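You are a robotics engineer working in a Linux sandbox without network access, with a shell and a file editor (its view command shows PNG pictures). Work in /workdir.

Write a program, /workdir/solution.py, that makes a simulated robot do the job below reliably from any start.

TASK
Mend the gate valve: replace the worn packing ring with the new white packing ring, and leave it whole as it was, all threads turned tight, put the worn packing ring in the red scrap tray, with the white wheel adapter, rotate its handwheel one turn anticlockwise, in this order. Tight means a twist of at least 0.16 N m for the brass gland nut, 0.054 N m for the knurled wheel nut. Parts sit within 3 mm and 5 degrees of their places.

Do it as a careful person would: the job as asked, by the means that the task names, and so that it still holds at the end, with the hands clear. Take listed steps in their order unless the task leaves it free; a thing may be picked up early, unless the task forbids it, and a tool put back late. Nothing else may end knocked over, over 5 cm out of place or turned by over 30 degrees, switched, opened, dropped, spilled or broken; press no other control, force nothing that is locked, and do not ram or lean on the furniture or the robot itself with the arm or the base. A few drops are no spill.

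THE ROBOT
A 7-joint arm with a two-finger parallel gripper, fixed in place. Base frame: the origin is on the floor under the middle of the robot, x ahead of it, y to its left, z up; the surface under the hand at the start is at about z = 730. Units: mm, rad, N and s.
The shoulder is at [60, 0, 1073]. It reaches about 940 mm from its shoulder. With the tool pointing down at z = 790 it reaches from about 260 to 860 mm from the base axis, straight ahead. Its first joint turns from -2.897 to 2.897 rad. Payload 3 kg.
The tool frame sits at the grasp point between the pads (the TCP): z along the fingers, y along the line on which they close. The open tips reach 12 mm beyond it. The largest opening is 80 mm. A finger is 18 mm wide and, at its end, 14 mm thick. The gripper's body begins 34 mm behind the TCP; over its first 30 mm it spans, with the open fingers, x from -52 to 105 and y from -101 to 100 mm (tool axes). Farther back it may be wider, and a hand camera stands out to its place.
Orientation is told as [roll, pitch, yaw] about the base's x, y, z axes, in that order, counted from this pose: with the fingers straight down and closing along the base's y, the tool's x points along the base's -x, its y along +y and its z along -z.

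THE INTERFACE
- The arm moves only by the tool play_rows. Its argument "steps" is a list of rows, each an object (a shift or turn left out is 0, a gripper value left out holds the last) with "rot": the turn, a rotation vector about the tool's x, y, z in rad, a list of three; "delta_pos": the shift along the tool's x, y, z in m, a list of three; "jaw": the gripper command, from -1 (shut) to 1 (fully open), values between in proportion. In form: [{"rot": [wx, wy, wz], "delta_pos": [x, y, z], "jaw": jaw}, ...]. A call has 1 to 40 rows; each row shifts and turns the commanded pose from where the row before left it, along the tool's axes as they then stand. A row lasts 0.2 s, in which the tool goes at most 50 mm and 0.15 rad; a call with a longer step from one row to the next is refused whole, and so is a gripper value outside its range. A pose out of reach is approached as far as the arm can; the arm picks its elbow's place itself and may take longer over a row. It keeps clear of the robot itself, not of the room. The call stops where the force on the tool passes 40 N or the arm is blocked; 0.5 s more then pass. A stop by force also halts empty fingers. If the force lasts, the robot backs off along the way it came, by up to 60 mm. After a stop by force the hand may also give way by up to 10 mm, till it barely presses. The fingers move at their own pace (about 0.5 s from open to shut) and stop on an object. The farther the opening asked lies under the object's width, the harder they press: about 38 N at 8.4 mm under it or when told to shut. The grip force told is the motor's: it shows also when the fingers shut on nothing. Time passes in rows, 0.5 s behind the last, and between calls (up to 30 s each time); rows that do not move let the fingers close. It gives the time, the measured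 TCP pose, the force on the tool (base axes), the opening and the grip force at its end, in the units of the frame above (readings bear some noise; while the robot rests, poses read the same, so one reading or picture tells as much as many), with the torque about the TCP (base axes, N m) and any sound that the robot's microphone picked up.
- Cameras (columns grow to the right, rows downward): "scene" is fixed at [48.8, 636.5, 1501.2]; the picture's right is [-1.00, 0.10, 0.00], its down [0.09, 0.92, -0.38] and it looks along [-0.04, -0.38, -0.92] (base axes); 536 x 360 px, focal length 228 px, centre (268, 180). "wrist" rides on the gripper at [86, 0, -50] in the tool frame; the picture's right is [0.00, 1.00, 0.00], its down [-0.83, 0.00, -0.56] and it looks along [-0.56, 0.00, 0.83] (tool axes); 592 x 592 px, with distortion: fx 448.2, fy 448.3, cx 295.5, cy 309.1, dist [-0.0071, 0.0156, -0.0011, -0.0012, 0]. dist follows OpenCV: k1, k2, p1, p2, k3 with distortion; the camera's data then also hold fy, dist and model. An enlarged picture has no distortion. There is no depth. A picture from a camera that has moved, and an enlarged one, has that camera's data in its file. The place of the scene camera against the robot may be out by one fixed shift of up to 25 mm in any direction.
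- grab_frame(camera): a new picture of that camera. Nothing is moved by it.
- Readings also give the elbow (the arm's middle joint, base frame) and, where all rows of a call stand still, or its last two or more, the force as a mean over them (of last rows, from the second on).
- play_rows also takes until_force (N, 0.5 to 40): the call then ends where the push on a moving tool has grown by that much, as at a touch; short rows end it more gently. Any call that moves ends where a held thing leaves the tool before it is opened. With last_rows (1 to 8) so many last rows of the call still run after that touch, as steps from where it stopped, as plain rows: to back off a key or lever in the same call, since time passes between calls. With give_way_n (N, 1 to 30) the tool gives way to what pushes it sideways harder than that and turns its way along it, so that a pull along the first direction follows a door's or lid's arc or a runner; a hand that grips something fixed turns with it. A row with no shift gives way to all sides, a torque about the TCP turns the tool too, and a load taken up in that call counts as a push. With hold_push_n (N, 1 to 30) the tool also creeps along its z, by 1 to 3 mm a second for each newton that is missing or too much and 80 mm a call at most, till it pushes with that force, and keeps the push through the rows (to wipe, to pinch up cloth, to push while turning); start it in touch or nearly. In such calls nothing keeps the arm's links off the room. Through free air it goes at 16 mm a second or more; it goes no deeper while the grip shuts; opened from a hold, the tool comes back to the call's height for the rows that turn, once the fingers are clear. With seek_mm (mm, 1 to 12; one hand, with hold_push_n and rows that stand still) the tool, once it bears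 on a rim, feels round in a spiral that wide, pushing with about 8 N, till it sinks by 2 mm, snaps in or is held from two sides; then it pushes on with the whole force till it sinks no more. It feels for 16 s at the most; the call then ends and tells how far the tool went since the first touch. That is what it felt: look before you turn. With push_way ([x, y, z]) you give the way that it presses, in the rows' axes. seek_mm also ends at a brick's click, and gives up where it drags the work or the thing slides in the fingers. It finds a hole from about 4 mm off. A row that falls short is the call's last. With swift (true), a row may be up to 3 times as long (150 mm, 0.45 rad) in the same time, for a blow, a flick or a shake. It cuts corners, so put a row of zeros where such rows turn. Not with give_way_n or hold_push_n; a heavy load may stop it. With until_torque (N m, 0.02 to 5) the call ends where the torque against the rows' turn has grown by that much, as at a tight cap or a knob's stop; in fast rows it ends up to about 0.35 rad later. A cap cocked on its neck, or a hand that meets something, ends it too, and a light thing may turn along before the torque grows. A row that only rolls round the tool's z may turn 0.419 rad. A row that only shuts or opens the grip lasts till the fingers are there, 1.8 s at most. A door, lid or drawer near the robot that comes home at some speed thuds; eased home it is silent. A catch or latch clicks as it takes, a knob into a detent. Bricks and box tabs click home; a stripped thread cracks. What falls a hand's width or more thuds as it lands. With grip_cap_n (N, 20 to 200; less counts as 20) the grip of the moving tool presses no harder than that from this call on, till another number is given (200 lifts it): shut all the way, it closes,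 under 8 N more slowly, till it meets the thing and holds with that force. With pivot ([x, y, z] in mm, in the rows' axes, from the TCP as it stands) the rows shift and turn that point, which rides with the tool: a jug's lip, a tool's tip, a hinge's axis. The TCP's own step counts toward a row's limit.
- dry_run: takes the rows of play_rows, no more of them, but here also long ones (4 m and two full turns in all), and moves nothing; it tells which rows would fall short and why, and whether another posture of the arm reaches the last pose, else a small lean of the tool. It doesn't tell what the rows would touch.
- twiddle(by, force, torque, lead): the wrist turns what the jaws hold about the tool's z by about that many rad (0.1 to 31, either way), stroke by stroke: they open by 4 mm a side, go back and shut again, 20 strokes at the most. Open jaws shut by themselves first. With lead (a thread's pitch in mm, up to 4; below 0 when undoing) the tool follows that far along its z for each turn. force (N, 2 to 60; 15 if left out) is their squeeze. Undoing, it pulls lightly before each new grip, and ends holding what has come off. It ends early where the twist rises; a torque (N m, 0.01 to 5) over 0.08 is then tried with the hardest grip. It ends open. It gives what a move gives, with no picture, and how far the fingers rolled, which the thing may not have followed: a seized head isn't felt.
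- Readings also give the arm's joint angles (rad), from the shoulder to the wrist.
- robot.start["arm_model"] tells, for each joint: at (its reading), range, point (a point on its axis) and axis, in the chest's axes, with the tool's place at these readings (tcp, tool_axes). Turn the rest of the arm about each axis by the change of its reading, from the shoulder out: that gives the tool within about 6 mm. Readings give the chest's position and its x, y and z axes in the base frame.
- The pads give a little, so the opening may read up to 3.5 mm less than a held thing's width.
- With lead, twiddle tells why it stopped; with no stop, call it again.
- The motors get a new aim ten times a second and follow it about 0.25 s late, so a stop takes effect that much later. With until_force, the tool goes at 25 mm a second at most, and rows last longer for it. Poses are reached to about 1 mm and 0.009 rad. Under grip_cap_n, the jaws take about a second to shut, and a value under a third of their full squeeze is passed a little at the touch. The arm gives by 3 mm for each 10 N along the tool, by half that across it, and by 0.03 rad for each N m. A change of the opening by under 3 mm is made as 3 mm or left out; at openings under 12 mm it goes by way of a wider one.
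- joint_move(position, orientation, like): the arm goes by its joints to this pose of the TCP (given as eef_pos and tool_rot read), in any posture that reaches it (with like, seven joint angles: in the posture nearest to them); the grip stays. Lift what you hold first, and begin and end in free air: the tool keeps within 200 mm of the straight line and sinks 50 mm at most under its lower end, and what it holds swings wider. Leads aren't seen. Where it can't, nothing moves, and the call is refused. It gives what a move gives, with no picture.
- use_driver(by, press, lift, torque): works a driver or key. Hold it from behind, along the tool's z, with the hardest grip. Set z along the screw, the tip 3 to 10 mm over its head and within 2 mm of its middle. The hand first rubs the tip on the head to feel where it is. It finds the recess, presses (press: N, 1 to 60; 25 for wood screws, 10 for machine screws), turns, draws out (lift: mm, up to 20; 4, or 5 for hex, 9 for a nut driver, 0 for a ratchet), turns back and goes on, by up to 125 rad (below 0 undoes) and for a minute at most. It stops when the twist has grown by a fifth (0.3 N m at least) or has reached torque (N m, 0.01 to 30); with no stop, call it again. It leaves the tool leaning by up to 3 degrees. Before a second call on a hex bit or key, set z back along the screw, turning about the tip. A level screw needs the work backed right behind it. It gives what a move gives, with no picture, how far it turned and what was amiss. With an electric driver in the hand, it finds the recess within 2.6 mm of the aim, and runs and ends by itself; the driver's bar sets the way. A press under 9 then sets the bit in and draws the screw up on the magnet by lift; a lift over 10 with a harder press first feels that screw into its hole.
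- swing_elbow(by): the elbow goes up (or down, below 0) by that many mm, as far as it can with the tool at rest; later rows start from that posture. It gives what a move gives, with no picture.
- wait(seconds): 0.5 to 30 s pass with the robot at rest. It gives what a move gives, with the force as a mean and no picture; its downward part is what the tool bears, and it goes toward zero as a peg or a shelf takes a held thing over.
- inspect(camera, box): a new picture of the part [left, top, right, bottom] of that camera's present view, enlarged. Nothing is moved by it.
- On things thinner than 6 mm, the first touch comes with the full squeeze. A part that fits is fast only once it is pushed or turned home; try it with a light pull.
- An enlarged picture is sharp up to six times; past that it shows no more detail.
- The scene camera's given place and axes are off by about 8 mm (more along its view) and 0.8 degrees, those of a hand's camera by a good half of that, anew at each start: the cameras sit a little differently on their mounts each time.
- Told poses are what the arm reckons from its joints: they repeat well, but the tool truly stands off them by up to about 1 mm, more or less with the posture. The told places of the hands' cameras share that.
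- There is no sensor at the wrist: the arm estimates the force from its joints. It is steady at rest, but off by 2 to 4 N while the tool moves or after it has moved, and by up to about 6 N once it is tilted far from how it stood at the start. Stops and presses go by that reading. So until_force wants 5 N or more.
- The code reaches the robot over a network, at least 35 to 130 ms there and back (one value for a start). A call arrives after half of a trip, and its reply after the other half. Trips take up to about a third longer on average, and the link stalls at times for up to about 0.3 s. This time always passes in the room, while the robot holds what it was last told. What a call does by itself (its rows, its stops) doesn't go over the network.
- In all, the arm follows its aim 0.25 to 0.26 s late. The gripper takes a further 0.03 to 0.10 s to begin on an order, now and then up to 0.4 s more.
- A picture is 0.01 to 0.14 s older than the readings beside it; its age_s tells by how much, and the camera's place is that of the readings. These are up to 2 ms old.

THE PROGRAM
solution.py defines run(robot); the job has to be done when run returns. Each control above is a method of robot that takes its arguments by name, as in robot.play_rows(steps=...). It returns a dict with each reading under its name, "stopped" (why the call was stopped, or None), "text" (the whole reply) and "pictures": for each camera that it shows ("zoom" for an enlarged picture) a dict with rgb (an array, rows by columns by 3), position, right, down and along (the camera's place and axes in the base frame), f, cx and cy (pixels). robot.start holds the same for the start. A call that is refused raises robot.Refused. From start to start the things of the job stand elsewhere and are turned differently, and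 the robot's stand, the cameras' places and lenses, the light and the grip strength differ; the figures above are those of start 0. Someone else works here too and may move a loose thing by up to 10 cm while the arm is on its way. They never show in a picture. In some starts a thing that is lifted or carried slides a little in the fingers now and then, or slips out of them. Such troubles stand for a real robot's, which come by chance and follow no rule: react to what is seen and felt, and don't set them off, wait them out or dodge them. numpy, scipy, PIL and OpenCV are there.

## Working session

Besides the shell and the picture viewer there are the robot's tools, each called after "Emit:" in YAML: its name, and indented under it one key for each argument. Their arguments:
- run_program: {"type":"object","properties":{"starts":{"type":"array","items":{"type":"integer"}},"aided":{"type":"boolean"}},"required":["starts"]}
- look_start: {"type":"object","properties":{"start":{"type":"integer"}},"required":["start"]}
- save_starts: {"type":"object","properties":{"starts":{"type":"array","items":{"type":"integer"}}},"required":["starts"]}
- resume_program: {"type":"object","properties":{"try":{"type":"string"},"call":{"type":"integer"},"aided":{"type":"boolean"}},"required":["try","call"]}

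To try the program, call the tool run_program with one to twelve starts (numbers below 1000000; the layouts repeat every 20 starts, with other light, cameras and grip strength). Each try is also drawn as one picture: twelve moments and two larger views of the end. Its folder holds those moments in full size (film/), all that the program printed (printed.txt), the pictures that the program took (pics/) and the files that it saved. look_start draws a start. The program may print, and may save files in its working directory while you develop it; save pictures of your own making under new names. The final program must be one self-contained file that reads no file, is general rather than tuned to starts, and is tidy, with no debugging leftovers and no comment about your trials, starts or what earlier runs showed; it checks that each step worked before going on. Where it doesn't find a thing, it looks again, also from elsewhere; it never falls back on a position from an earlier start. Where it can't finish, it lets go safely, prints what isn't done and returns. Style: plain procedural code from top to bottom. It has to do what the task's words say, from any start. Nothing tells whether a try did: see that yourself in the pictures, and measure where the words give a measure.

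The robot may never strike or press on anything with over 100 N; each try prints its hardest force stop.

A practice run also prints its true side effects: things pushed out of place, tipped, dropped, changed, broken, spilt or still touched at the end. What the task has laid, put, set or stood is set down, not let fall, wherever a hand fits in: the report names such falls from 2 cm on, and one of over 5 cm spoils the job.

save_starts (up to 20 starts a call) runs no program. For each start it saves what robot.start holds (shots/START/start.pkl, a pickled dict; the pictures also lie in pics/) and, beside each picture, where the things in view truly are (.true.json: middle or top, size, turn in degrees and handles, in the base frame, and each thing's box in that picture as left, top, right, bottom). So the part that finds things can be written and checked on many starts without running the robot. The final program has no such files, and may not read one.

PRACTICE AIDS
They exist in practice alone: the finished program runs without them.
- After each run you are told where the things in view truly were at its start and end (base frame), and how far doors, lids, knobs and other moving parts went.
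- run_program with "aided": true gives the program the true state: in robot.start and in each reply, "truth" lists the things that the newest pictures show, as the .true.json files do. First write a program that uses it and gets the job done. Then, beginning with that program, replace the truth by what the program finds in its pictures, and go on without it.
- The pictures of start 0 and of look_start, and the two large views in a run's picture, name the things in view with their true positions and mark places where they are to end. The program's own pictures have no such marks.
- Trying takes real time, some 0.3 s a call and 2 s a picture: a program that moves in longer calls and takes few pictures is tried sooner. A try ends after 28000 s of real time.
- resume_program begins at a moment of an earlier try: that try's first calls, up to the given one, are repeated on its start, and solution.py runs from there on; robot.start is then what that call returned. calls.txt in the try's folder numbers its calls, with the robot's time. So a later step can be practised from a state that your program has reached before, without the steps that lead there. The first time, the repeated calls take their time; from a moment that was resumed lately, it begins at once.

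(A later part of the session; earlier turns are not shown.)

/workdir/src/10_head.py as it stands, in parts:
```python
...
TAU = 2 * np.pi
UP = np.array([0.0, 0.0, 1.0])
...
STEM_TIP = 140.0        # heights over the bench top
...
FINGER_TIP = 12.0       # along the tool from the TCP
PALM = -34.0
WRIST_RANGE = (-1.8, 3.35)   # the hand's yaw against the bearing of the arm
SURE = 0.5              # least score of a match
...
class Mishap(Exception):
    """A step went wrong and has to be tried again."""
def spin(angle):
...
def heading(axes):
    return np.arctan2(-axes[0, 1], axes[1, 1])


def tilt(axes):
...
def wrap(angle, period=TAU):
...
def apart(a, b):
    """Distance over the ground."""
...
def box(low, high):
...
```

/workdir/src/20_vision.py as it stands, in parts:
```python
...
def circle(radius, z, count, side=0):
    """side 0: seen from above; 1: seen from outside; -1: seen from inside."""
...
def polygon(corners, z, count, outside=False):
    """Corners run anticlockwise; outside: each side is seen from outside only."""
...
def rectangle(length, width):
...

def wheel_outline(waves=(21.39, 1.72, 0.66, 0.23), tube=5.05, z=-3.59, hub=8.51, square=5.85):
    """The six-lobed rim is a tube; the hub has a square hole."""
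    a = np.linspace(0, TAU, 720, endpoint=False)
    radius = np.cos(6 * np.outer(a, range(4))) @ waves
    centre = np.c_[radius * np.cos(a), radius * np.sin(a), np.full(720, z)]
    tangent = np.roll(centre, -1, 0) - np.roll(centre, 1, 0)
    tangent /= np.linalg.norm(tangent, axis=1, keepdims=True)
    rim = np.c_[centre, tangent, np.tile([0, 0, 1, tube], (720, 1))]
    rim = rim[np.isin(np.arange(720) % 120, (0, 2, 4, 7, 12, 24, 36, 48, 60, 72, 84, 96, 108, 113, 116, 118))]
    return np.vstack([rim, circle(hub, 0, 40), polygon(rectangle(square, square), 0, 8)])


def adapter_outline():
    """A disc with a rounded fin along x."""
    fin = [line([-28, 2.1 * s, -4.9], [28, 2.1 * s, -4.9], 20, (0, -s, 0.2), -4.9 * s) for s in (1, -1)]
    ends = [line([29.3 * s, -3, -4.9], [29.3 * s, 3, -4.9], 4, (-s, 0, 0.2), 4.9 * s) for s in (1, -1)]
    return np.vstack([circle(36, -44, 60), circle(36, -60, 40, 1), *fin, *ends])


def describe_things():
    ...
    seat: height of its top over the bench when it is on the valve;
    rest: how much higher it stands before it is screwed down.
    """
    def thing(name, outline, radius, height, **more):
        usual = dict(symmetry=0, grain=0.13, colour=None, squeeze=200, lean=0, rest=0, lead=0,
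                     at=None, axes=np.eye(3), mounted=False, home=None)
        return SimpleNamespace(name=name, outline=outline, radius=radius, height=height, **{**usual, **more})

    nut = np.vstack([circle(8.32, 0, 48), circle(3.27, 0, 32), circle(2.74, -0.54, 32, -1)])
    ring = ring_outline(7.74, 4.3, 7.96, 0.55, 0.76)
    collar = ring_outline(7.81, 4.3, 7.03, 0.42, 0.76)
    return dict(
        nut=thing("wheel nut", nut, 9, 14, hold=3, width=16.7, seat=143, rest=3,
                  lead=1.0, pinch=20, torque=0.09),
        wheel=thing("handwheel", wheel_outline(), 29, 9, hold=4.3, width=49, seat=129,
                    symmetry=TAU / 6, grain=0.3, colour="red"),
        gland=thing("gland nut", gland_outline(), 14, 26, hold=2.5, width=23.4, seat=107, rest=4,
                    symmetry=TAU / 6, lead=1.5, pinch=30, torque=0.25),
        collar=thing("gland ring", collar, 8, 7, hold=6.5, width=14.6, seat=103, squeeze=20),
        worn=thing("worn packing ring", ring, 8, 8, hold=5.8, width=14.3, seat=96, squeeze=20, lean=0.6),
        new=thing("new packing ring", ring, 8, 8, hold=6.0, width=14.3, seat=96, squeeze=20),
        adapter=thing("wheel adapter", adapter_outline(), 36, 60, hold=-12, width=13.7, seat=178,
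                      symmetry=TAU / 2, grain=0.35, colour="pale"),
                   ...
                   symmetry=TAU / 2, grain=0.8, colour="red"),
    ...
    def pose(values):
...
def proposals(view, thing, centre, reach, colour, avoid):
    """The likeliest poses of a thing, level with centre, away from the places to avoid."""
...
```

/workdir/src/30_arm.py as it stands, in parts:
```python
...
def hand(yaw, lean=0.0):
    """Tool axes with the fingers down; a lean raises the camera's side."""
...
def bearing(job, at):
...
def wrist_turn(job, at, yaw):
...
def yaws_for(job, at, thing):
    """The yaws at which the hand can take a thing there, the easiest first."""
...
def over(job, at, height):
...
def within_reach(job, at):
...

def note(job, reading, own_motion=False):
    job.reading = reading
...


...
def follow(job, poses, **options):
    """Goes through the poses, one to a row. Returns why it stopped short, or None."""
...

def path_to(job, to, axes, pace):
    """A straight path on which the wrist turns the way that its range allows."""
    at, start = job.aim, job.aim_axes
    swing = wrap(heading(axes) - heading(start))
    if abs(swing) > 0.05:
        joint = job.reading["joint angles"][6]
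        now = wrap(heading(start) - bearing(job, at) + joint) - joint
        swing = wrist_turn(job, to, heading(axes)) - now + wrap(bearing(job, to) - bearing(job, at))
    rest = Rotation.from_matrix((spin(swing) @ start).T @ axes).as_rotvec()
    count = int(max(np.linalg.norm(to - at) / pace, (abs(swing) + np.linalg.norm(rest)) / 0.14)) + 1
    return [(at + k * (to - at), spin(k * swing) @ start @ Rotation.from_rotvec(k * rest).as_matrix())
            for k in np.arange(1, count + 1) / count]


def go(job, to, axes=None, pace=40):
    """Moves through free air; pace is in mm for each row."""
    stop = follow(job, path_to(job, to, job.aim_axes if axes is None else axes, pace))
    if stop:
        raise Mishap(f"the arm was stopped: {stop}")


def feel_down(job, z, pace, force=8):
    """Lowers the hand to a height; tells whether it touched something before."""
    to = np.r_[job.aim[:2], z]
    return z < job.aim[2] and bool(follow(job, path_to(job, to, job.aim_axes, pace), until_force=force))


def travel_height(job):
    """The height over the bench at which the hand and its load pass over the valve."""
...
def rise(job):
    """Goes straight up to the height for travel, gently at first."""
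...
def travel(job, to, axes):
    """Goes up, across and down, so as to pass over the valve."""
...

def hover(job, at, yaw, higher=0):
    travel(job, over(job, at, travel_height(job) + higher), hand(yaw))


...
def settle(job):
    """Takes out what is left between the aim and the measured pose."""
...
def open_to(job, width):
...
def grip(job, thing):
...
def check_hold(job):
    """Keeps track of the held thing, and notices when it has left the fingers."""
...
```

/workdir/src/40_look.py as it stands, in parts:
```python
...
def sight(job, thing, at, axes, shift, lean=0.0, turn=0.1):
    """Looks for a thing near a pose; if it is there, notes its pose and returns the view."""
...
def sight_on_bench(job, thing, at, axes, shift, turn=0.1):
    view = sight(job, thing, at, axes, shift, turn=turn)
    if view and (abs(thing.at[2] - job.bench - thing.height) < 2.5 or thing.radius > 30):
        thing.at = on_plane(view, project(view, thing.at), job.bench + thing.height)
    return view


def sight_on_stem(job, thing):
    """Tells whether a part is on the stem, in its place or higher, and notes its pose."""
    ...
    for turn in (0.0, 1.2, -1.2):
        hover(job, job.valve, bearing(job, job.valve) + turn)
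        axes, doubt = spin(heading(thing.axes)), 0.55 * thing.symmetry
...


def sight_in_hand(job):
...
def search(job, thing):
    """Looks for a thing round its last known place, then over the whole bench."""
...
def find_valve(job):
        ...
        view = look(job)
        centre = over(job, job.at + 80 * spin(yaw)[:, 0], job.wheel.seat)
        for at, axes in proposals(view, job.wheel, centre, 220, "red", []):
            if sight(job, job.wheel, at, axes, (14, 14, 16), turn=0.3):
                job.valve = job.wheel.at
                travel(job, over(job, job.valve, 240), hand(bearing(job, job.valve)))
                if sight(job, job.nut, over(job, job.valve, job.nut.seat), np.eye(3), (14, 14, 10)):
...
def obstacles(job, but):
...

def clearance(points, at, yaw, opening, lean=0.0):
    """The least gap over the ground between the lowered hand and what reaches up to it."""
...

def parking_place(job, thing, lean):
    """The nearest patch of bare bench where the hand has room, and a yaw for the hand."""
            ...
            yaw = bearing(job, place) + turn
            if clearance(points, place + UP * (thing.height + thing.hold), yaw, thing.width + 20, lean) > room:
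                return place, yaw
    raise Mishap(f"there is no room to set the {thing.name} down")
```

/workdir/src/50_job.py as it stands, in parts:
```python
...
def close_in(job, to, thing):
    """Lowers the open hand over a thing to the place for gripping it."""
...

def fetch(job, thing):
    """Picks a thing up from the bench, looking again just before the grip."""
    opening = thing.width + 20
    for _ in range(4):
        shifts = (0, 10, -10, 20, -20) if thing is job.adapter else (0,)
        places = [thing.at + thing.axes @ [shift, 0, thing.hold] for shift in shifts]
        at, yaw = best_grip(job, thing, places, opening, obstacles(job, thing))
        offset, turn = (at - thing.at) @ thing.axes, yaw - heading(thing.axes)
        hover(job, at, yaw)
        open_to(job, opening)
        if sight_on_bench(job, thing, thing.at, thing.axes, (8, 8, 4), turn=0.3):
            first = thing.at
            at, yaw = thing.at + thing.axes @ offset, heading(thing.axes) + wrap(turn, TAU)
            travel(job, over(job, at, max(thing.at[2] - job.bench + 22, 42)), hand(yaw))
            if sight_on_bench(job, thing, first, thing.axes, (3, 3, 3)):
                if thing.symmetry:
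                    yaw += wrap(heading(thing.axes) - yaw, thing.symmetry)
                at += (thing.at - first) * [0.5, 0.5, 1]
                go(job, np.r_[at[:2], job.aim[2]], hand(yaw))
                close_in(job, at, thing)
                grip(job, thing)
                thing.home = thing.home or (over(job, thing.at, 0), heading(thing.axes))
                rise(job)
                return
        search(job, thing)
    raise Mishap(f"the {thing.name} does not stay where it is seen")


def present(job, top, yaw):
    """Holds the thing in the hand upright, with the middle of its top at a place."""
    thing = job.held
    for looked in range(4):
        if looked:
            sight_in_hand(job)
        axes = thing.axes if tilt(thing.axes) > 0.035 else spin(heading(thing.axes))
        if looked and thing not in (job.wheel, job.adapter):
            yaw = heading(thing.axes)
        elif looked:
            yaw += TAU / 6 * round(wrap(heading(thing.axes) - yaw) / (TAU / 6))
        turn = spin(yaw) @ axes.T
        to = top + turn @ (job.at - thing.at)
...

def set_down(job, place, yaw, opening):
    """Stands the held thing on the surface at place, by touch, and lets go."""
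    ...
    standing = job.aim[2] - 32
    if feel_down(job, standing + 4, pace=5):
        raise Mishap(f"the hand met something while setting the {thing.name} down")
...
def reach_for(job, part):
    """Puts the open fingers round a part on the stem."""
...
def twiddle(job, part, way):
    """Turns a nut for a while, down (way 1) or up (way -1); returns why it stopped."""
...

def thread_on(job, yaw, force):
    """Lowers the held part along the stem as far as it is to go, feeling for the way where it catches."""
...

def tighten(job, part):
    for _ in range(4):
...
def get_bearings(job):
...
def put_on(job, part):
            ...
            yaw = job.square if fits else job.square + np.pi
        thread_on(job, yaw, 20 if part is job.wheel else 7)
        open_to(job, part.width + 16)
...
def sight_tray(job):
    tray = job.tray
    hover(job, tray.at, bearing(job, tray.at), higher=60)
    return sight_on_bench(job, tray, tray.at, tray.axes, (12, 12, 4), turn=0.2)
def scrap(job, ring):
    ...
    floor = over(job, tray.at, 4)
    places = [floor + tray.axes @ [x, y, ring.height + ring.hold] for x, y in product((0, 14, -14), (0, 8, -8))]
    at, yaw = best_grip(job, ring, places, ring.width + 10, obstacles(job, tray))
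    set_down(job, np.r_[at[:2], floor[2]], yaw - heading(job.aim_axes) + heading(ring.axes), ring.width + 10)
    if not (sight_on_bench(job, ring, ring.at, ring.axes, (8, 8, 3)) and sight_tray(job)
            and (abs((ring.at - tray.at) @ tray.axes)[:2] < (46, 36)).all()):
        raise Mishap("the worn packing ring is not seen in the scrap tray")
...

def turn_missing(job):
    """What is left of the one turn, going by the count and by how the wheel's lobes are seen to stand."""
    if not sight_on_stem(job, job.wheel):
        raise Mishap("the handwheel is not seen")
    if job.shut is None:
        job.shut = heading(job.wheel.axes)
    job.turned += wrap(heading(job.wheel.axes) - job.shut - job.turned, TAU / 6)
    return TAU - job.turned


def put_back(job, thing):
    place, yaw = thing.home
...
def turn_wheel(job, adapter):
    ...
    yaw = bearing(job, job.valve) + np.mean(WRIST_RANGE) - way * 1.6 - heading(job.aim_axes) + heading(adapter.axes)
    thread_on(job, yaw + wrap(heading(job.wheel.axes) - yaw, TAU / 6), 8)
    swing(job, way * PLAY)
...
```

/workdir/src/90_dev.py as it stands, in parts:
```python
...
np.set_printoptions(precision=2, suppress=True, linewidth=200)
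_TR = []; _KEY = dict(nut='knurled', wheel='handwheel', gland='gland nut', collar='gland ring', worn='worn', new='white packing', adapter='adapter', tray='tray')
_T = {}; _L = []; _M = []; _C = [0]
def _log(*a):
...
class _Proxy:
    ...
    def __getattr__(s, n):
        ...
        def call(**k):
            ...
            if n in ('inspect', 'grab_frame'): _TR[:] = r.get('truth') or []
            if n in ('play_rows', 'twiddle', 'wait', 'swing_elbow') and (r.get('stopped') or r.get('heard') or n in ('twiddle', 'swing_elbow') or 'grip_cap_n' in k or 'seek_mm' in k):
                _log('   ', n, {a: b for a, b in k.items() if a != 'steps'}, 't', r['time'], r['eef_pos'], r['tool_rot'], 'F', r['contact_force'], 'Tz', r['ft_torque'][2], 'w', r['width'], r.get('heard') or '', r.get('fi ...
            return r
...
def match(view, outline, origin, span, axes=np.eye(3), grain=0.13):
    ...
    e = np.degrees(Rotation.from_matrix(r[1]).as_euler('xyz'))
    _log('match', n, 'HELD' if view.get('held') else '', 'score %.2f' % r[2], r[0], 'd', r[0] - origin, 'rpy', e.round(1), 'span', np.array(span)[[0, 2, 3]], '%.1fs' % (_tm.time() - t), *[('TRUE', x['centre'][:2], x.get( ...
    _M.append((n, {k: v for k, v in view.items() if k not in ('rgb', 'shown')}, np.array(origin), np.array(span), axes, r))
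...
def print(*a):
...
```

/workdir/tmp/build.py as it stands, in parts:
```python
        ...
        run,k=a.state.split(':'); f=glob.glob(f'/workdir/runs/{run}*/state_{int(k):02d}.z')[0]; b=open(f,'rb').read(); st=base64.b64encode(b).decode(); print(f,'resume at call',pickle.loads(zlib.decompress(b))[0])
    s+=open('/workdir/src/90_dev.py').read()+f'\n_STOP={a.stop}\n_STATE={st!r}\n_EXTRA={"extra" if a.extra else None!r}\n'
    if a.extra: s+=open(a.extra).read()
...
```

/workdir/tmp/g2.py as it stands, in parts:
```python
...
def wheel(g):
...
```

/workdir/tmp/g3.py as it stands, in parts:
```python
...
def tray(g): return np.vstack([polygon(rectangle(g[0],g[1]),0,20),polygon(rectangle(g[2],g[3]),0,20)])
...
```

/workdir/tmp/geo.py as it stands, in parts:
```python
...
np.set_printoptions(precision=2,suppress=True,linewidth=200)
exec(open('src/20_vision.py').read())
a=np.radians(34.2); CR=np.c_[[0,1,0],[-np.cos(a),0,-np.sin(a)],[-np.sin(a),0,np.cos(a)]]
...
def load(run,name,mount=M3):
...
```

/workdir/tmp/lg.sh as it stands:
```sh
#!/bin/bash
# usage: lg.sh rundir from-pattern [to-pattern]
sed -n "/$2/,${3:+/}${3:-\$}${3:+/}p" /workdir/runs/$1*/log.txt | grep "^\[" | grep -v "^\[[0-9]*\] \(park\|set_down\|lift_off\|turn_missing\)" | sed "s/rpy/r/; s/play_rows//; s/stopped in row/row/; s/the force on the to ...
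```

```bash
cd /workdir && tmp/lg.sh 019_start16 "STEP put the handw" | head -50; echo; tmp/lg.sh 019_start2 "STEP" | head -30
```

```text
[358] STEP put the handwheel on t 664.8 [ 1.6 0.3 -0.4 2.2 0.2 0.7 -0.1]
[358] fetch handwheel
[361] match wheel score 0.89 [528.35 423.27 736.01] d [ 0.33 1.49 -3.16] r [ 0. 0. 131.5] (TRUE, [529.0, 422.0], [730.0, 740.0], -49.0, 0)
[363] swing_elbow {by: 300} t 671.6 [528.6, 424.4, 772.0] [-0.006, 0.0, 1.248] F [0.4, -1.6, 0.7] Tz 0.1 w 68.6 [ 1. 0.7 -0.3 1.9 0.3 0.6 -0.7] stop: 
[364] match wheel score 0.85 [528.24 421.65 739.25] d [-0.11 -1.62 3.24] r [ 0. 0. 131.9] (TRUE, [529.0, 422.0], [730.0, 740.0], -49.0, 0)
[374] {grip_cap_n: 200} t 682.3 [527.8, 422.4, 743.7] [-0.005, 0.001, 1.257] F [1.8, -1.8, 0.9] Tz -0.05 w 48.8 stop: 
[376] thread_on 2.354661328528532 20
[383] match wheel HELD score 0.81 [256.89 513.03 882.29] d [-0.67 0.28 0.12] r [ -0.1 -0.8 135.4] (TRUE, [258.0, 514.0], [873.0, 884.0], -45.0, 1) 
[390] {until_force: 20} t 702.5 [257.6, 512.3, 863.7] [-0.005, 0.003, 1.304] F [0.3, -5.0, 5.4] Tz -0.06 w 48.8 snap stop: row 13: F
[396] match wheel score 0.76 [257.48 512.23 859.24] d [-0.15 0.08 0.07] r [ 0. 0. 135.] (TRUE, [258.0, 513.0], [850.0, 861.0], -45.0, 0) 
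[396] STEP put the wheel nut on t 708.3 [ 1.4 0.3 -0.2 2.2 0.1 0.7 -0.1]
[396] fetch wheel nut
[399] match nut score 0.88 [478.06 507.01 742.7 ] d [ 0.24 0.38 -1.47] r [ 0. 0. 50.3] (TRUE, [478.0, 507.0], [730.0, 744.0], 122.0, 0)
[401] match nut score 0.86 [477.93 506.6 743.33] d [ 0.21 0.06 -0.85] r [ 0. 0. 50.3] (TRUE, [478.0, 507.0], [730.0, 744.0], 122.0, 0)
[412] {grip_cap_n: 200} t 724.3 [477.5, 505.9, 746.8] [0.005, 0.0, 0.876] F [-0.7, 0.2, 2.3] Tz -0.01 w 16.4 stop: 
[414] thread_on 1.1983781002016909 7
[419] match nut HELD score 0.83 [257.71 513.14 888.46] d [0.26 0.98 0.29] r [-0.5 -0.3 68.9] (TRUE, [258.0, 513.0], [875.0, 889.0], 141.0, 1)
[426] {until_force: 7} t 739.7 [257.5, 511.3, 878.1] [0.002, 0.0, 1.208] F [0.9, -1.0, 1.3] Tz 0.15 w 16.4 stop: row 5: F
[432] match nut score 0.73 [257.58 511.98 875.5 ] d [-0.05 -0.16 0.83] r [ 0. 0. 69.3] (TRUE, [258.0, 513.0], [862.0, 876.0], 141.0, 0)
[432] tighten wheel nut
[444] twiddle {by: 21.0, force: 20, lead: 1.0, torque: 0.09} t 817.5 [257.5, 511.6, 876.9] [-0.014, 0.009, -1.255] F [-0.7, -1.7, 1.8] Tz 0.09 w 27.7 18.151 7 [ 2. 0.5 -0.8 2.2 0.6 0.7 2.1] stop: 
[449] match nut score 0.73 [257.38 512.26 873.1 ] d [-0.25 0.12 -1.57] r [ 0. 0. 69.3] (TRUE, [258.0, 513.0], [859.0, 873.0], -180.0, 0)
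[461] twiddle {by: 21.0, force: 20, lead: 1.0, torque: 0.09} t 848.9 [257.7, 511.7, 876.0] [0.0, 0.002, 1.194] F [0.4, 1.0, 2.0] Tz 0.05 w 27.7 0.803 2 [ 1.6 0.3 -0.4 2.2 0.2 0.6 -0.2] stop: the twist at the wrist rose to the torque asked for 
[466] match nut score 0.74 [257.5 512.27 873.17] d [-0.13 0.12 -1.5 ] r [ 0. 0. 69.3] (TRUE, [258.0, 513.0], [859.0, 873.0], 141.0, 0)
[466] STEP put the worn packing ring in the scrap tray t 852.9 [ 1.7 0.3 -0.5 2.2 0.2 0.7 -0.1]
[468] match tray score 0.91 [207.9 805.14 755.4 ] d [ 0.58 2.82 -0.78] r [ 0. 0. 67.6] (TRUE, [209.0, 806.0], [730.0, 756.0], 68.0, 0)
[468] fetch worn packing ring
[470] match worn score 0.92 [452.73 257.09 738.03] d [-0.24 -0.16 -0.15] r [ 0. 0. -64.5] (TRUE, [454.0, 257.0], [730.0, 738.0], -109.0, 0)
[472] swing_elbow {by: 300} t 863.4 [450.2, 240.0, 768.8] [0.0, 0.0, 1.358] F [-1.3, -1.1, 0.7] Tz -0.01 w 36.7 [ 0.8 0.4 -0.2 2.5 0.4 0.3 -1.1] stop: 
[473] match worn score 0.02 [455.42 257.95 733.88] d [ 2.71 0.93 -4.29] r [ 0. 0. -64.5] (TRUE, [426.0, 182.0], [730.0, 738.0], -114.0, 0)
[473] search worn packing ring
[479] match worn score 0.93 [425.64 182.11 738.04] d [ 1.82 0.19 -6.13] r [0. 0. 0.] (TRUE, [426.0, 182.0], [730.0, 738.0], -114.0, 0)
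[482] match worn score 0.93 [425.55 182.06 738.11] d [-0.06 -0.05 -0.06] r [0. 0. 0.] (TRUE, [426.0, 182.0], [730.0, 738.0], -114.0, 0)
[484] match worn score 0.88 [425.03 181.99 737.97] d [-0.5 -0.05 -0.21] r [0. 0. 0.] (TRUE, [426.0, 182.0], [730.0, 738.0], -114.0, 0)
[485] PRINT Trouble with put the worn packing ring in the scrap tray: the arm does not reach its aim.
[485] recover
[490] match tray score 0.92 [207.5 805.26 754.29] d [-0.37 0.42 -1.88] r [ 0. 0. 67.6] (TRUE, [209.0, 806.0], [730.0, 756.0], 68.0, 0)
[490] fetch worn packing ring
[493] match worn score 0.92 [425.54 181.93 738.21] d [0.7 0.08 0.04] r [0. 0. 0.] (TRUE, [426.0, 182.0], [730.0, 738.0], -114.0, 0)
[495] match worn score 0.87 [425.15 181.77 738.35] d [-0.4 -0.17 0.17] r [0. 0. 0.] (TRUE, [426.0, 182.0], [730.0, 738.0], -114.0, 0)
[496] PRINT Trouble with put the worn packing ring in the scrap tray: the arm does not reach its aim.
[496] recover
[501] match tray score 0.91 [207.81 805.14 755.14] d [ 0.35 0.62 -1.03] r [ 0. 0. 67.7] (TRUE, [209.0, 806.0], [730.0, 756.0], 68.0, 0)
[501] fetch worn packing ring
[504] match worn score 0.92 [425.35 181.85 738.3 ] d [ 0.03 -0.05 0.13] r [0. 0. 0.] (TRUE, [426.0, 182.0], [730.0, 738.0], -114.0, 0)
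[506] match worn score 0.85 [425.27 181.7 738.37] d [-0.13 -0.19 0.19] r [0. 0. 0.] (TRUE, [426.0, 182.0], [730.0, 738.0], -114.0, 0)
[507] PRINT Trouble with put the worn packing ring in the scrap tray: the arm does not reach its aim.
[507] recover
[512] match tray score 0.91 [208.11 805.37 755.65] d [ 0.32 0.64 -0.52] r [ 0. 0. 67.7] (TRUE, [209.0, 806.0], [730.0, 756.0], 68.0, 0)
[512] fetch worn packing ring

[0] STEP find the valve and the things t 0.0 [ 0.9 -0.3 0. 2.3 0. 1.1 0.9]
[3] match wheel score 0.44 [358.55 549.11 867.27] d [ -4.49 -11.55 8.27] r [ 0. 0. 15.6] (TRUE, [364.0, 548.0], [850.0, 861.0], -45.0, 0)
[6] match wheel score 0.18 [135.3 491.91 874.68] d [ -0.24 -11.3 15.68] r [ 0. 0. -3.4] (TRUE, [364.0, 548.0], [850.0, 861.0], -45.0, 0)
[12] swing_elbow {by: 300} t 17.0 [453.0, -76.6, 1060.5] [-0.002, -0.001, -0.193] F [0.4, 1.8, -1.5] Tz 0.04 w 79.9 [ 0. -0.4 -0.2 2.6 -0.1 1. 0.1] stop: 
[17] swing_elbow {by: 300} t 24.9 [71.6, 162.6, 1060.7] [0.0, 0.0, 1.021] F [-0.1, 1.5, -0.7] Tz 0.2 w 79.9 [ 1. -1.6 0.3 3. 0.3 1.7 0.1] stop: 
[20] swing_elbow {by: 300} t 26.6 [70.0, 162.4, 1060.3] [0.0, 0.0, 1.023] F [0.2, 1.2, -0.4] Tz 0.18 w 79.9 [ 1.1 -1.6 0.3 3. 0.3 1.7 0.1] stop: 
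[22] match wheel score 0.29 [124.01 419.79 875.78] d [ -6.69 -20.05 16.78] r [ 0. 0. 27.] (TRUE, [364.0, 548.0], [850.0, 861.0], -45.0, 0)
[24] swing_elbow {by: 300} t 29.9 [3.5, 180.8, 1060.2] [-0.002, 0.002, 1.148] F [1.8, 0.9, 1.1] Tz 0.07 w 79.9 [ 1.6 -1.4 0.2 3. 0.2 1.5 0.5] stop: 
[26] match wheel score 0.25 [103.71 429.6 871.04] d [ 8.66 -8.56 12.04] r [ 0. 0. 17.9] (TRUE, [364.0, 548.0], [850.0, 861.0], -45.0, 0)
[27] match wheel score 0.36 [151.22 483.3 873.92] d [11.51 10.62 14.92] r [0. 0. 2.5] (TRUE, [364.0, 548.0], [850.0, 861.0], -45.0, 0)
[29] swing_elbow {by: 300} t 33.4 [20.0, 155.9, 1060.1] [0.004, 0.0, 1.094] F [0.6, 1.6, 0.0] Tz 0.13 w 79.9 [ 1.3 -1.6 0.4 3. 0.4 1.7 0.3] stop: 
[32] swing_elbow {by: 300} t 35.8 [-35.3, 139.3, 1059.9] [0.0, 0.002, 1.204] F [0.7, 1.2, -0.1] Tz 0.06 w 79.9 [ 1.8 -1.5 0.3 3. 0.3 1.6 0.6] stop: 
[34] match wheel score 0.25 [100.28 415.97 870.24] d [ -4.25 -13.45 11.24] r [ 0. 0. 27.1] (TRUE, [364.0, 548.0], [850.0, 861.0], -45.0, 0)
[35] match wheel score 0.29 [ 62.5 416.18 866.36] d [-3.46 -9.18 7.36] r [ 0. 0. 26.9] (TRUE, [364.0, 548.0], [850.0, 861.0], -45.0, 0)
[36] match wheel score 0.26 [ 93.98 415.18 872.57] d [ 3.65 12.15 13.57] r [ 0. 0. 23.3] (TRUE, [364.0, 548.0], [850.0, 861.0], -45.0, 0)
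[38] swing_elbow {by: 300} t 40.1 [-32.4, 120.3, 1060.0] [0.0, 0.002, 1.169] F [2.2, 0.8, -0.1] Tz -0.05 w 79.9 [ 1.6 -1.7 0.4 3. 0.4 1.8 0.5] stop: 
[41] swing_elbow {by: 300} t 41.9 [-47.5, 108.7, 1060.1] [-0.002, 0.0, 1.21] F [0.6, 1.6, 0.3] Tz -0.09 w 79.9 [ 1.7 -1.7 0.4 3. 0.4 1.8 0.6] stop: 
[43] match wheel score 0.24 [ 92.95 412.31 868.27] d [ 6.7 15.52 9.27] r [ 0. 0. 25.1] (TRUE, [364.0, 548.0], [850.0, 861.0], -45.0, 0)
[44] match wheel score 0.29 [ 54.11 394.66 873.63] d [ 2.37 5.99 14.63] r [ 0. 0. 18.4] (TRUE, [364.0, 548.0], [850.0, 861.0], -45.0, 0)
[46] swing_elbow {by: 300} t 45.3 [-48.7, 103.1, 1060.0] [-0.004, 0.0, 1.194] F [1.1, 2.5, -1.3] Tz -0.1 w 79.9 [ 1.7 -1.7 0.4 3. 0.4 1.8 0.6] stop: 
[47] PRINT Trouble with find the valve and the things: the valve is nowhere to be seen.
[47] recover
[49] swing_elbow {by: 300} t 47.0 [-48.7, 103.1, 1060.0] [-0.004, 0.0, 1.194] F [1.2, 2.6, -1.2] Tz -0.11 w 79.9 [ 1.7 -1.7 0.4 3. 0.4 1.8 0.6] stop: 
[51] match wheel score 0.25 [ 91.15 409.18 869.55] d [ 6.11 15.95 10.55] r [ 0. 0. 23.2] (TRUE, [364.0, 548.0], [850.0, 861.0], -45.0, 0)
[52] match wheel score 0.29 [ 54.31 403.69 868.06] d [ 3.78 16.56 9.06] r [ 0. 0. 18.6] (TRUE, [364.0, 548.0], [850.0, 861.0], -45.0, 0)
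[53] swing_elbow {by: 300} t 49.6 [-48.7, 103.1, 1060.0] [-0.004, 0.0, 1.194] F [1.0, 2.6, -1.2] Tz -0.1 w 79.9 [ 1.7 -1.7 0.4 3. 0.4 1.8 0.6] stop: 
[55] match wheel score 0.25 [ 91.04 408.16 870.08] d [ 6. 14.94 11.08] r [ 0. 0. 23.] (TRUE, [364.0, 548.0], [850.0, 861.0], -45.0, 0)
[56] match wheel score 0.29 [ 53.34 394.04 872.86] d [ 2.8 6.9 13.86] r [ 0. 0. 16.2] (TRUE, [364.0, 548.0], [850.0, 861.0], -45.0, 0)
[58] swing_elbow {by: 300} t 53.2 [-48.7, 103.1, 1060.0] [-0.004, 0.0, 1.194] F [1.2, 2.7, -1.1] Tz -0.11 w 79.9 [ 1.7 -1.7 0.4 3. 0.4 1.8 0.6] stop: 
[60] match wheel score 0.24 [ 90.43 409.14 869.82] d [ 6.35 12.32 10.82] r [ 0. 0. 26.7] (TRUE, [364.0, 548.0], [850.0, 861.0], -45.0, 0)
```

```bash
cd /workdir && tmp/lg.sh 019_start8 "STEP take the wheel nut" "STEP take the handw"; tmp/lg.sh 019_start16 "STEP take the wheel nut" "STEP put the handw" | grep "twiddle\|STEM\|PRINT\|STEP"; python3 - <<'EOF'
import pickle,numpy as np
s=pickle.load(open('/workdir/shots/3/start.pkl','rb'))
for k,v in s['arm_model'].items(): print(k,np.round(v,3).tolist() if not isinstance(v,str) else v)
print([k for k in s])
EOF
sed -n 465,475p runs/019_start16/calls.txt | cut -c1-200; python3 tmp/mont.py tmp/a.png 3 500 runs/019_start2/pics/002_wrist.png runs/019_start2/pics/003*.png $(ls runs/019_start2/pics/*.png | sed -n 5p)
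```

```text
[41] STEP take the wheel nut off t 47.9 [ 1. 0. 0.5 2.1 -0. 1. 0.7]
[43] match nut score 0.80 [364.21 406.52 872.2 ] d [ 0.2 0.12 -1.75] r [0. 0. 0.] (TRUE, [364.0, 407.0], [859.0, 873.0], -45.0, 0)
[51] twiddle {by: -21.0, force: 20, lead: -1.0} t 121.5 [364.0, 406.3, 878.1] [0.005, 0.004, -1.327] F [-0.4, 0.9, -0.4] Tz 0.01 w 27.7 -16.581 6 [-0.2 0.4 1.1 2.3 -0.6 0.7 -3.6] stop: 
[52] twiddle {by: -21.0, force: 20, lead: -1.0} t 173.1 [363.6, 405.6, 883.7] [0.014, 0.005, -1.337] F [-0.1, -0.1, -1.6] Tz -0.15 w 17.3 -10.472 6 [-0.3 0.5 1.2 2.3 -0.8 0.7 -3.5] stop: it has come off its thread and is still held 
[53] {grip_cap_n: 200} t 173.9 [363.6, 405.6, 883.6] [0.014, 0.005, -1.337] F [-0.2, -0.2, -1.6] Tz -0.15 w 16.9 stop: 
[55] match nut HELD score 0.89 [363.8 406.06 889.72] d [-0.62 -0.34 0.61] r [ 0.7 0.4 -76.6] (TRUE, [364.0, 406.0], [876.0, 891.0], 53.0, 1)
[58] swing_elbow {by: 300} t 185.4 [234.1, 381.0, 941.1] [0.014, 0.007, 0.651] F [-0.4, 1.1, 0.6] Tz 0.04 w 16.9 [ 0.4 -0.2 0.8 2.6 0.3 0.7 0.3] stop: 
[65] match nut HELD score 0.87 [234.56 381.82 776.15] d [-0.01 -0.01 0.03] r [ 0.8 0.2 37.2] (TRUE, [234.0, 382.0], [763.0, 777.0], 167.0, 1)
[71] {until_force: 6} t 198.9 [234.6, 381.6, 746.8] [0.012, 0.002, 0.649] F [-0.4, 0.7, 0.6] Tz -0.02 w 16.9 stop: row 9: F
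[75] STEP take the handwheel off t 204.7 [ 0.3 -0.1 0.8 2.7 0.2 0.5 0.4]
[43] STEP take the wheel nut off t 50.0 [ 1.4 0.3 0.2 1.7 -0.1 1.1 0.9]
[58] twiddle {by: -21.0, force: 20, lead: -1.0} t 126.3 [257.6, 512.3, 878.3] [0.005, -0.002, -1.054] F [0.6, -1.5, 0.8] Tz -0.11 w 27.7 -16.581 6 [ 0.2 0.6 1.1 2.2 -0.8 0.8 -3.5] stop: 
[59] twiddle {by: -21.0, force: 20, lead: -1.0} t 142.5 [257.6, 512.7, 884.1] [0.01, -0.002, -1.052] F [0.6, 0.3, -1.4] Tz -0.11 w 16.8 -3.142 2 [ 0.1 0.6 1.1 2.2 -0.8 0.8 -3.5] stop: it has come off its thread and is still held 
[81] STEP take the handwheel off t 171.8 [ 0.6 0.5 0.3 1.8 -0.2 0.8 0.1]
[83] match wheel score 0.69 [257.85 511.91 859.09] d [ 0.21 -0.24 -0.09] r [ 0. 0. 74.9] (TRUE, [258.0, 513.0], [850.0, 861.0], -45.0, 0) (STEM, 0.1)
[112] STEP take the gland nut off t 207.3 [ 0.4 0.5 0.3 1.9 -0.2 0.8 -0.4]
[127] twiddle {by: -21.0, force: 30, lead: -1.5} t 292.9 [257.6, 511.9, 842.3] [0.009, 0.011, -1.141] F [0.2, -2.1, 1.7] Tz -0.15 w 37.8 -16.947 7 [ 0.1 0.8 1.1 2.2 -1. 0.8 -3.3] stop: 
[128] twiddle {by: -21.0, force: 30, lead: -1.5} t 309.9 [257.3, 512.5, 848.1] [0.011, 0.012, -1.138] F [1.0, -0.5, -1.0] Tz -0.04 w 23.8 -3.142 2 [ 0.1 0.7 1.1 2.2 -1. 0.8 -3.3] stop: it has come off its thread and is still held 
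[145] STEP take the gland ring off t 339.0 [ 0.2 -0.1 0.5 2.7 0.1 0.6 -0.1]
[182] STEP take the worn packing ring off t 383.0 [ 1.6 0.5 0.1 1.8 -0.1 0.8 -0.4]
[219] STEP put the new packing ring on t 427.2 [ 0.9 0.4 -0.4 2.1 0.4 1.3 0.2]
[256] STEP put the gland ring on t 469.6 [ 1.3 0.3 -0.1 2.2 0.1 0.7 -0.1]
[293] STEP put the gland nut on t 512.6 [ 1.3 0.2 -0.1 2.2 0. 0.7 -0. ]
[336] twiddle {by: 21.0, force: 30, lead: 1.5, torque: 0.25} t 627.6 [257.9, 511.7, 841.3] [-0.007, -0.008, -1.241] F [-1.1, 0.8, 3.2] Tz 0.1 w 37.4 18.151 7 [ 1.9 0.5 -0.7 2.2 0.5 0.6 2.1] stop: 
[353] twiddle {by: 21.0, force: 30, lead: 1.5, torque: 0.25} t 660.4 [257.8, 512.0, 839.0] [-0.007, 0.002, 0.941] F [-0.4, 0.3, 2.0] Tz -0.09 w 37.4 0.716 2 [ 1.7 0.4 -0.4 2.2 0.3 0.6 0. ] stop: the twist at the wrist rose to the torque asked for 
[358] STEP put the handwheel on t 664.8 [ 1.6 0.3 -0.4 2.2 0.2 0.7 -0.1]
at [-0.284, -0.419, -0.045, 2.513, -0.022, 1.047, -0.315]
range [[-2.862, 2.862], [-1.728, 1.728], [-2.862, 2.862], [0.105, 3.037], [-2.862, 2.862], [-0.576, 3.124], [-3.648, 2.077]]
point [[60.0, 0.0, 0.0], [60.0, 0.0, 0.0], [-63.3, 36.0, 288.7], [7.9, 11.3, 322.2], [362.9, -105.9, 201.8], [362.9, -105.9, 201.8], [446.6, -133.2, 94.8]]
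axis [[0.0, 0.0, 1.0], [0.28, 0.96, 0.0], [-0.39, 0.114, 0.914], [0.319, 0.948, 0.018], [0.824, -0.268, -0.5], [0.309, 0.951, -0.001], [0.0, -0.001, -1.0]]
465 852.9 s play_rows
466 853.0 s inspect
467 855.5 s play_rows
468 855.6 s inspect
469 859.8 s play_rows
470 859.9 s inspect
471 862.2 s play_rows
472 863.4 s swing_elbow
473 863.5 s inspect
474 865.2 s play_rows
475 866.6 s play_rowsTraceback (most recent call last):
  File "<stdin>", line 3, in <module>
    return _wrapfunc(a, 'round', decimals=decimals, out=out)
    return _wrapit(obj, method, *args, **kwds)
    result = getattr(arr, method)(*args, **kwds)
numpy._core._exceptions._UFuncOutputCastingError: Cannot cast ufunc 'multiply' output from dtype('float64') to dtype('bool') with casting rule 'same_kind'
```

View /workdir/tmp/a.png

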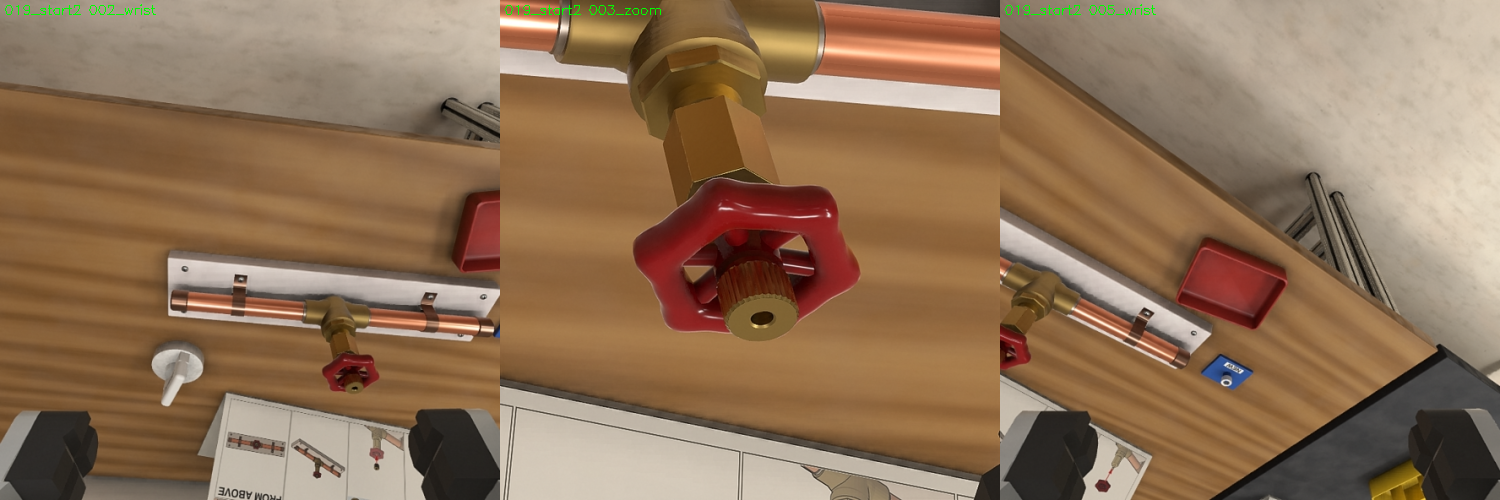

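```bash
cd /workdir && python3 - <<'EOF'
def sub(f,a,b,n=1):
    s=open(f).read(); assert s.count(a)>=1,(f,a); assert n==0 or s.count(a)==n,(f,a,s.count(a)); open(f,'w').write(s.replace(a,b))
def rep(f,start,end,new):
    s=open(f).read(); i=s.index(start); j=s.index(end,i+1) if end else len(s); open(f,'w').write(s[:i]+new+s[j:])
H,V,A,K,J='src/10_head.py','src/20_vision.py','src/30_arm.py','src/40_look.py','src/50_job.py'
sub(H,'''    return np.arctan2(-axes[0, 1], axes[1, 1])
''','''    """The yaw of a thing (z up) or of the hand (z down), whichever way it leans."""
    up = np.sign(axes[2, 2])
    return np.arctan2(up * axes[1, 0] - axes[0, 1], up * axes[0, 0] + axes[1, 1])
''')
sub(H,'''WRIST_RANGE =''','''WRIST = (88.0, 207.0)    # from the wrist joint to the TCP, across and along the tool
ARM_LENGTH = 703.0      # the wrist joint keeps within this of the shoulder
WRIST_RANGE =''')
rep(V,'def wheel_outline(','def adapter_outline(','''def rim_outline():
    """The handwheel's rim: a tube with six lobes."""
    a = np.linspace(0, TAU, 720, endpoint=False)
    radius = np.cos(6 * np.outer(a, range(4))) @ (21.39, 1.72, 0.66, 0.23)
    centre = np.c_[radius * np.cos(a), radius * np.sin(a), np.full(720, -3.59)]
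    tangent = np.roll(centre, -1, 0) - np.roll(centre, 1, 0)
    tangent /= np.linalg.norm(tangent, axis=1, keepdims=True)
    rim = np.c_[centre, tangent, np.tile([0, 0, 1, 5.05], (720, 1))]
    return rim[np.isin(np.arange(720) % 120, (0, 2, 4, 7, 12, 24, 36, 48, 60, 72, 84, 96, 108, 113, 116, 118))]


def nut_outline(top):
    return np.vstack([circle(8.32, top, 48), circle(3.27, top, 32), circle(2.74, top - 0.54, 32, -1)])


''')
sub(V,'''    nut = np.vstack([circle(8.32, 0, 48), circle(3.27, 0, 32), circle(2.74, -0.54, 32, -1)])
''','''    wheel = np.vstack([rim_outline(), circle(8.51, 0, 40), polygon(rectangle(5.85, 5.85), 0, 8)])
    crown = np.vstack([rim_outline(), nut_outline(14)[::2]])
''')
sub(V,'thing("wheel nut", nut,','thing("wheel nut", nut_outline(0),')
sub(V,'thing("handwheel", wheel_outline(),','thing("handwheel", wheel,')
sub(V,'''        gland=thing(''','''        crown=thing("handwheel with its nut", crown, 29, 9, seat=129, symmetry=TAU / 6, grain=0.3),
        gland=thing(''')
rep(A,'def path_to(','def feel_down(','''def path_to(job, to, axes, pace):
    """A straight path, or an arc if it leads far round the robot; the wrist turns as its range allows."""
    at, start = job.aim, job.aim_axes
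    round_by = bearing(job, to) - bearing(job, at)
    arc = round_by if abs(round_by) > 0.9 else 0.0
    first, last = at - job.shoulder, spin(-arc) @ (to - job.shoulder)
    length = np.linalg.norm(last - first) + abs(arc) * apart([at, to], job.shoulder).max()
    swing = wrap(heading(axes) - heading(start))
    if abs(swing) > 0.05:
        joint = job.reading["joint angles"][6]
        now = wrap(heading(start) - bearing(job, at) + joint) - joint
        swing = wrist_turn(job, to, heading(axes)) - now + round_by
    rest = Rotation.from_matrix((spin(swing) @ start).T @ axes).as_rotvec()
    count = int(max(length / pace, (abs(swing) + np.linalg.norm(rest)) / 0.14)) + 1
    return [(job.shoulder + spin(k * arc) @ (first + k * (last - first)),
             spin(k * swing) @ start @ Rotation.from_rotvec(k * rest).as_matrix())
            for k in np.arange(1, count + 1) / count]


def go(job, to, axes=None, pace=40):
    """Moves through free air; pace is in mm for each row."""
    stop = follow(job, path_to(job, to, job.aim_axes if axes is None else axes, pace))
    if stop or np.linalg.norm(job.at - to) > 6:
        job.aim, job.aim_axes = job.at, job.axes
        raise Mishap(f"the arm fell short of its aim ({stop or 'out of reach'})")


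''')
sub(A,'''def note(job, reading''','''def stretch(job, at, axes):
    """The least outward tilt of the hand with which the arm reaches a pose."""
    for angle in np.arange(0, 0.61, 0.1):
        turn = Rotation.from_rotvec(-angle * spin(bearing(job, at))[:, 1]).as_matrix()
        out = (at - job.shoulder) @ turn @ axes
        if np.hypot(np.hypot(*out[:2]) - WRIST[0], out[2] - WRIST[1]) < ARM_LENGTH:
            break
    return turn


def note(job, reading''')
sub(A,'''def hover(job, at, yaw, higher=0):
    travel(job, over(job, at, travel_height(job) + higher), hand(yaw))
''','''def hover(job, at, axes, higher=0):
    travel(job, over(job, at, travel_height(job) + higher), axes)
''')
sub(K,'hover(job, job.valve, bearing(job, job.valve) + turn)','hover(job, job.valve, hand(bearing(job, job.valve) + turn))')
sub(K,'''    if view and (abs(thing.at[2] - job.bench - thing.height) < 2.5 or thing.radius > 30):
''','''    share = 0.05 if thing.radius > 20 else 0.02
    if view and abs(thing.at[2] - job.bench - thing.height) < share * np.linalg.norm(thing.at - view["at"]):
''')
sub(K,'''        centre = over(job, job.at + 80 * spin(yaw)[:, 0], job.wheel.seat)
        for at, axes in proposals(view, job.wheel, centre, 220, "red", []):
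            if sight(job, job.wheel, at, axes, (14, 14, 16), turn=0.3):
                job.valve = job.wheel.at
''','''        centre = over(job, job.at + 80 * spin(yaw)[:, 0], job.crown.seat)
        for at, axes in proposals(view, job.crown, centre, 220, "red", []):
            if sight(job, job.crown, at, axes, (18, 18, 16), turn=0.3):
                job.valve = job.crown.at
''')
rep(K,'def clearance(','def parking_place(','''def clearance(points, at, axes, opening):
    """The least gap over the ground between the lowered hand and what reaches up to it."""
    level = spin(heading(axes))
    local = (points - at) @ level
    half = opening / 2 + 18
    members = [box((-10, -half, PALM), (10, half, FINGER_TIP)), box((-52, -101, -64), (40, 101, PALM)),
               box((40, -28, -64), (106, 28, PALM)), box((-60, -60, -230), (60, 60, -64))]
    gaps = []
    for corners in members:
        corners = corners @ axes.T @ level
        low, high = corners.min(0), corners.max(0)
        near = local[local[:, 2] > low[2] - 4, :2]
        outside = np.maximum(low[:2] - near, near - high[:2])
        gap = np.linalg.norm(np.maximum(outside, 0), axis=1) + np.minimum(outside.max(1), 0)
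        gaps.append(gap.min(initial=100))
    return min(gaps)


def best_grip(job, thing, places, opening, points):
    """Of the places for the TCP and the yaws that suit a thing, the first with room enough."""
    def merit(option):
        at, axes = option
        awkward = 150 * abs(axes[2, 1]) + 300 * max(0, -axes[2, 0]) + 10 * max(0, axes[2, 0])
        return round(min(clearance(points, at, axes, opening), 18) - awkward, 1)

    return max(((at, stretch(job, at, hand(yaw)) @ hand(yaw))
                for at in places for yaw in yaws_for(job, at, thing)), key=merit)


''')
sub(K,'''            if clearance(points, place + UP * (thing.height + thing.hold), yaw, thing.width + 20, lean) > room:
''','''            at = place + UP * (thing.height + thing.hold)
            if clearance(points, at, hand(yaw, lean), thing.width + 20) > room:
''')
rep(J,'def fetch(','def set_down(','''def fetch(job, thing):
    """Picks a thing up from the bench, looking again just before the grip."""
    opening = thing.width + 20
    for _ in range(4):
        shifts = (0, 10, -10, 20, -20) if thing is job.adapter else (0,)
        places = [thing.at + thing.axes @ [shift, 0, thing.hold] for shift in shifts]
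        at, axes = best_grip(job, thing, places, opening, obstacles(job, thing))
        offset, turn = (at - thing.at) @ thing.axes + UP * 8 * axes[2, 0], thing.axes.T @ axes
        hover(job, at, axes)
        open_to(job, opening)
        if sight_on_bench(job, thing, thing.at, thing.axes, (8, 8, 4), turn=0.3):
            first = thing.at
            at = first + thing.axes @ offset
            travel(job, over(job, at, max(first[2] - job.bench + 22, 42)), thing.axes @ turn)
            if sight_on_bench(job, thing, first, thing.axes, (3, 3, 3)):
                at += (thing.at - first) * [0.5, 0.5, 1]
                go(job, np.r_[at[:2], job.aim[2]], thing.axes @ turn)
                close_in(job, at, thing)
                grip(job, thing)
                thing.home = thing.home or (over(job, thing.at, 0), heading(thing.axes))
                return rise(job)
        search(job, thing)
    raise Mishap(f"the {thing.name} does not stay where it is seen")


def present(job, top, yaw):
    """Holds the thing in the hand upright, with the middle of its top at a place."""
    thing = job.held
    for looked in range(4):
        if looked:
            sight_in_hand(job)
        axes = thing.axes if tilt(thing.axes) > 0.035 else spin(heading(thing.axes))
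        if looked and thing not in (job.wheel, job.adapter):
            yaw = heading(thing.axes)
        elif looked:
            yaw += TAU / 6 * round(wrap(heading(thing.axes) - yaw) / (TAU / 6))
        turn = spin(yaw) @ axes.T
        turn = stretch(job, top + turn @ (job.at - thing.at), turn @ job.aim_axes) @ turn
        to = top + turn @ (job.at - thing.at)
        small = np.linalg.norm(to - job.at) < 1.5 and Rotation.from_matrix(turn).magnitude() < 0.04
        travel(job, to, turn @ job.aim_axes)
        settle(job)
        if looked and small:
            return
    raise Mishap(f"the {thing.name} does not keep still in the fingers")


''')
sub(J,"feel_down(job, standing + 4, pace=5)","feel_down(job, standing + 4 + thing.radius * tilt(thing.axes), pace=5)")
rep(J,'def thread_on(','def tighten(','''def press(job, force, **options):
    """Pushes along the fingers with a steady force; returns what is heard."""
    note(job, job.robot.play_rows(steps=[{}] * 8, hold_push_n=force, **options), own_motion=True)
    heard = job.reading.get("heard") or ""
    check_hold(job)
    return heard


def thread_on(job, yaw):
    """Lowers the held part along the stem as far as it is to go, feeling for the way where it catches."""
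    part = job.held
    clear = max(STEM_TIP, job.nut.seat * job.nut.mounted) + 4 + part.height
    for _ in range(3):
        present(job, over(job, job.valve, clear), yaw)
        above = job.aim[2]
        goal = max(above - clear + part.seat + part.rest, job.bench + STEM_TIP + PALM + 3.5)
        if not feel_down(job, goal + 3, pace=2):
            feel_down(job, goal - 1.5 * (part.rest > 0), pace=0.8, force=7)
        for _ in range(3):
            if job.at[2] > goal + 1.8:
                press(job, 7, seek_mm=2.5)
        if job.at[2] < goal + 1.8:
            if part is not job.wheel or any("snap" in press(job, force) for force in (25, 30)):
                return
        go(job, np.r_[job.aim[:2], above], pace=4)
    raise Mishap(f"the {part.name} does not go onto the stem")


''')
sub(V,'''hold=4.3, width=49, seat=129,''','''hold=4.3, width=49, seat=129, rest=1,''')
sub(J,'thread_on(job, yaw, 20 if part is job.wheel else 7)','thread_on(job, yaw)')
sub(J,'thread_on(job, yaw + wrap(heading(job.wheel.axes) - yaw, TAU / 6), 8)','thread_on(job, yaw + wrap(heading(job.crown.axes) - yaw, TAU / 6))')
rep(J,'def turn_missing(','def put_back(','''def turn_missing(job):
    """What is left of the one turn, going by the count and by how the wheel's lobes are seen to stand."""
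    if not sight_on_stem(job, job.crown):
        raise Mishap("the handwheel is not seen")
    if job.shut is None:
        job.shut = heading(job.crown.axes)
    job.turned += wrap(heading(job.crown.axes) - job.shut - job.turned, TAU / 6)
    return TAU - job.turned


''')
sub(J,'hover(job, tray.at, bearing(job, tray.at), higher=60)','hover(job, within_reach(job, tray.at), hand(bearing(job, tray.at)), higher=60)')
sub(J,'''    places = [floor + tray.axes @ [x, y, ring.height + ring.hold] for x, y in product((0, 14, -14), (0, 8, -8))]
    at, yaw = best_grip(job, ring, places, ring.width + 10, obstacles(job, tray))
    set_down(job, np.r_[at[:2], floor[2]], yaw - heading(job.aim_axes) + heading(ring.axes), ring.width + 10)
''','''    places = [floor + tray.axes @ [x, y, ring.height + ring.hold] for x, y in product((0, 18, -18), (0, 12, -12))]
    at, axes = best_grip(job, ring, places, ring.width + 10, obstacles(job, tray))
    yaw = heading(axes) - heading(job.aim_axes) + heading(ring.axes)
    set_down(job, np.r_[at[:2], floor[2]], yaw, ring.width + 10)
''')
sub(J,'''    if not (sight_on_bench(job, ring, ring.at, ring.axes, (8, 8, 3)) and sight_tray(job)
''','''    if not (sight(job, ring, ring.at, ring.axes, (8, 8, 3)) and sight_tray(job)
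''')
sub('src/90_dev.py',"wheel='handwheel',","wheel='handwheel', crown='handwheel',")
sub('src/90_dev.py',"and n == 'wheel'])","and n in ('wheel', 'crown')])")
sub('src/90_dev.py',"or 'seek_mm' in k):","or 'hold_push_n' in k):")
sub('src/90_dev.py',", r['text'][-300:] if 'seek_mm' in k else '')",")")
EOF
cat > tmp/e1.py <<'EOF'

def tru(job, tag):
    job.robot.grab_frame(camera='wrist')
    _log(tag, [(x['name'][:9], x.get('yaw'), x.get('foot_top_z', [0])[0]) for x in _TR if 'handwheel' in x['name'] or 'knurled' in x['name']], [x['now'] for x in _TR if 'now' in x and 'stem' in x['name']])
def extra(job):
    get_bearings(job)
    sight_on_stem(job, job.nut); reach_for(job, job.nut); tru(job, 'before')
    for k in range(14):
        r = job.robot.twiddle(by=-2.6, force=20, lead=-1.0); note(job, r, True); tru(job, 'after')
        if r['stopped']: break
    print('end')
EOF
python3 tmp/build.py --extra tmp/e1.py
```

```text
1342 lines
```

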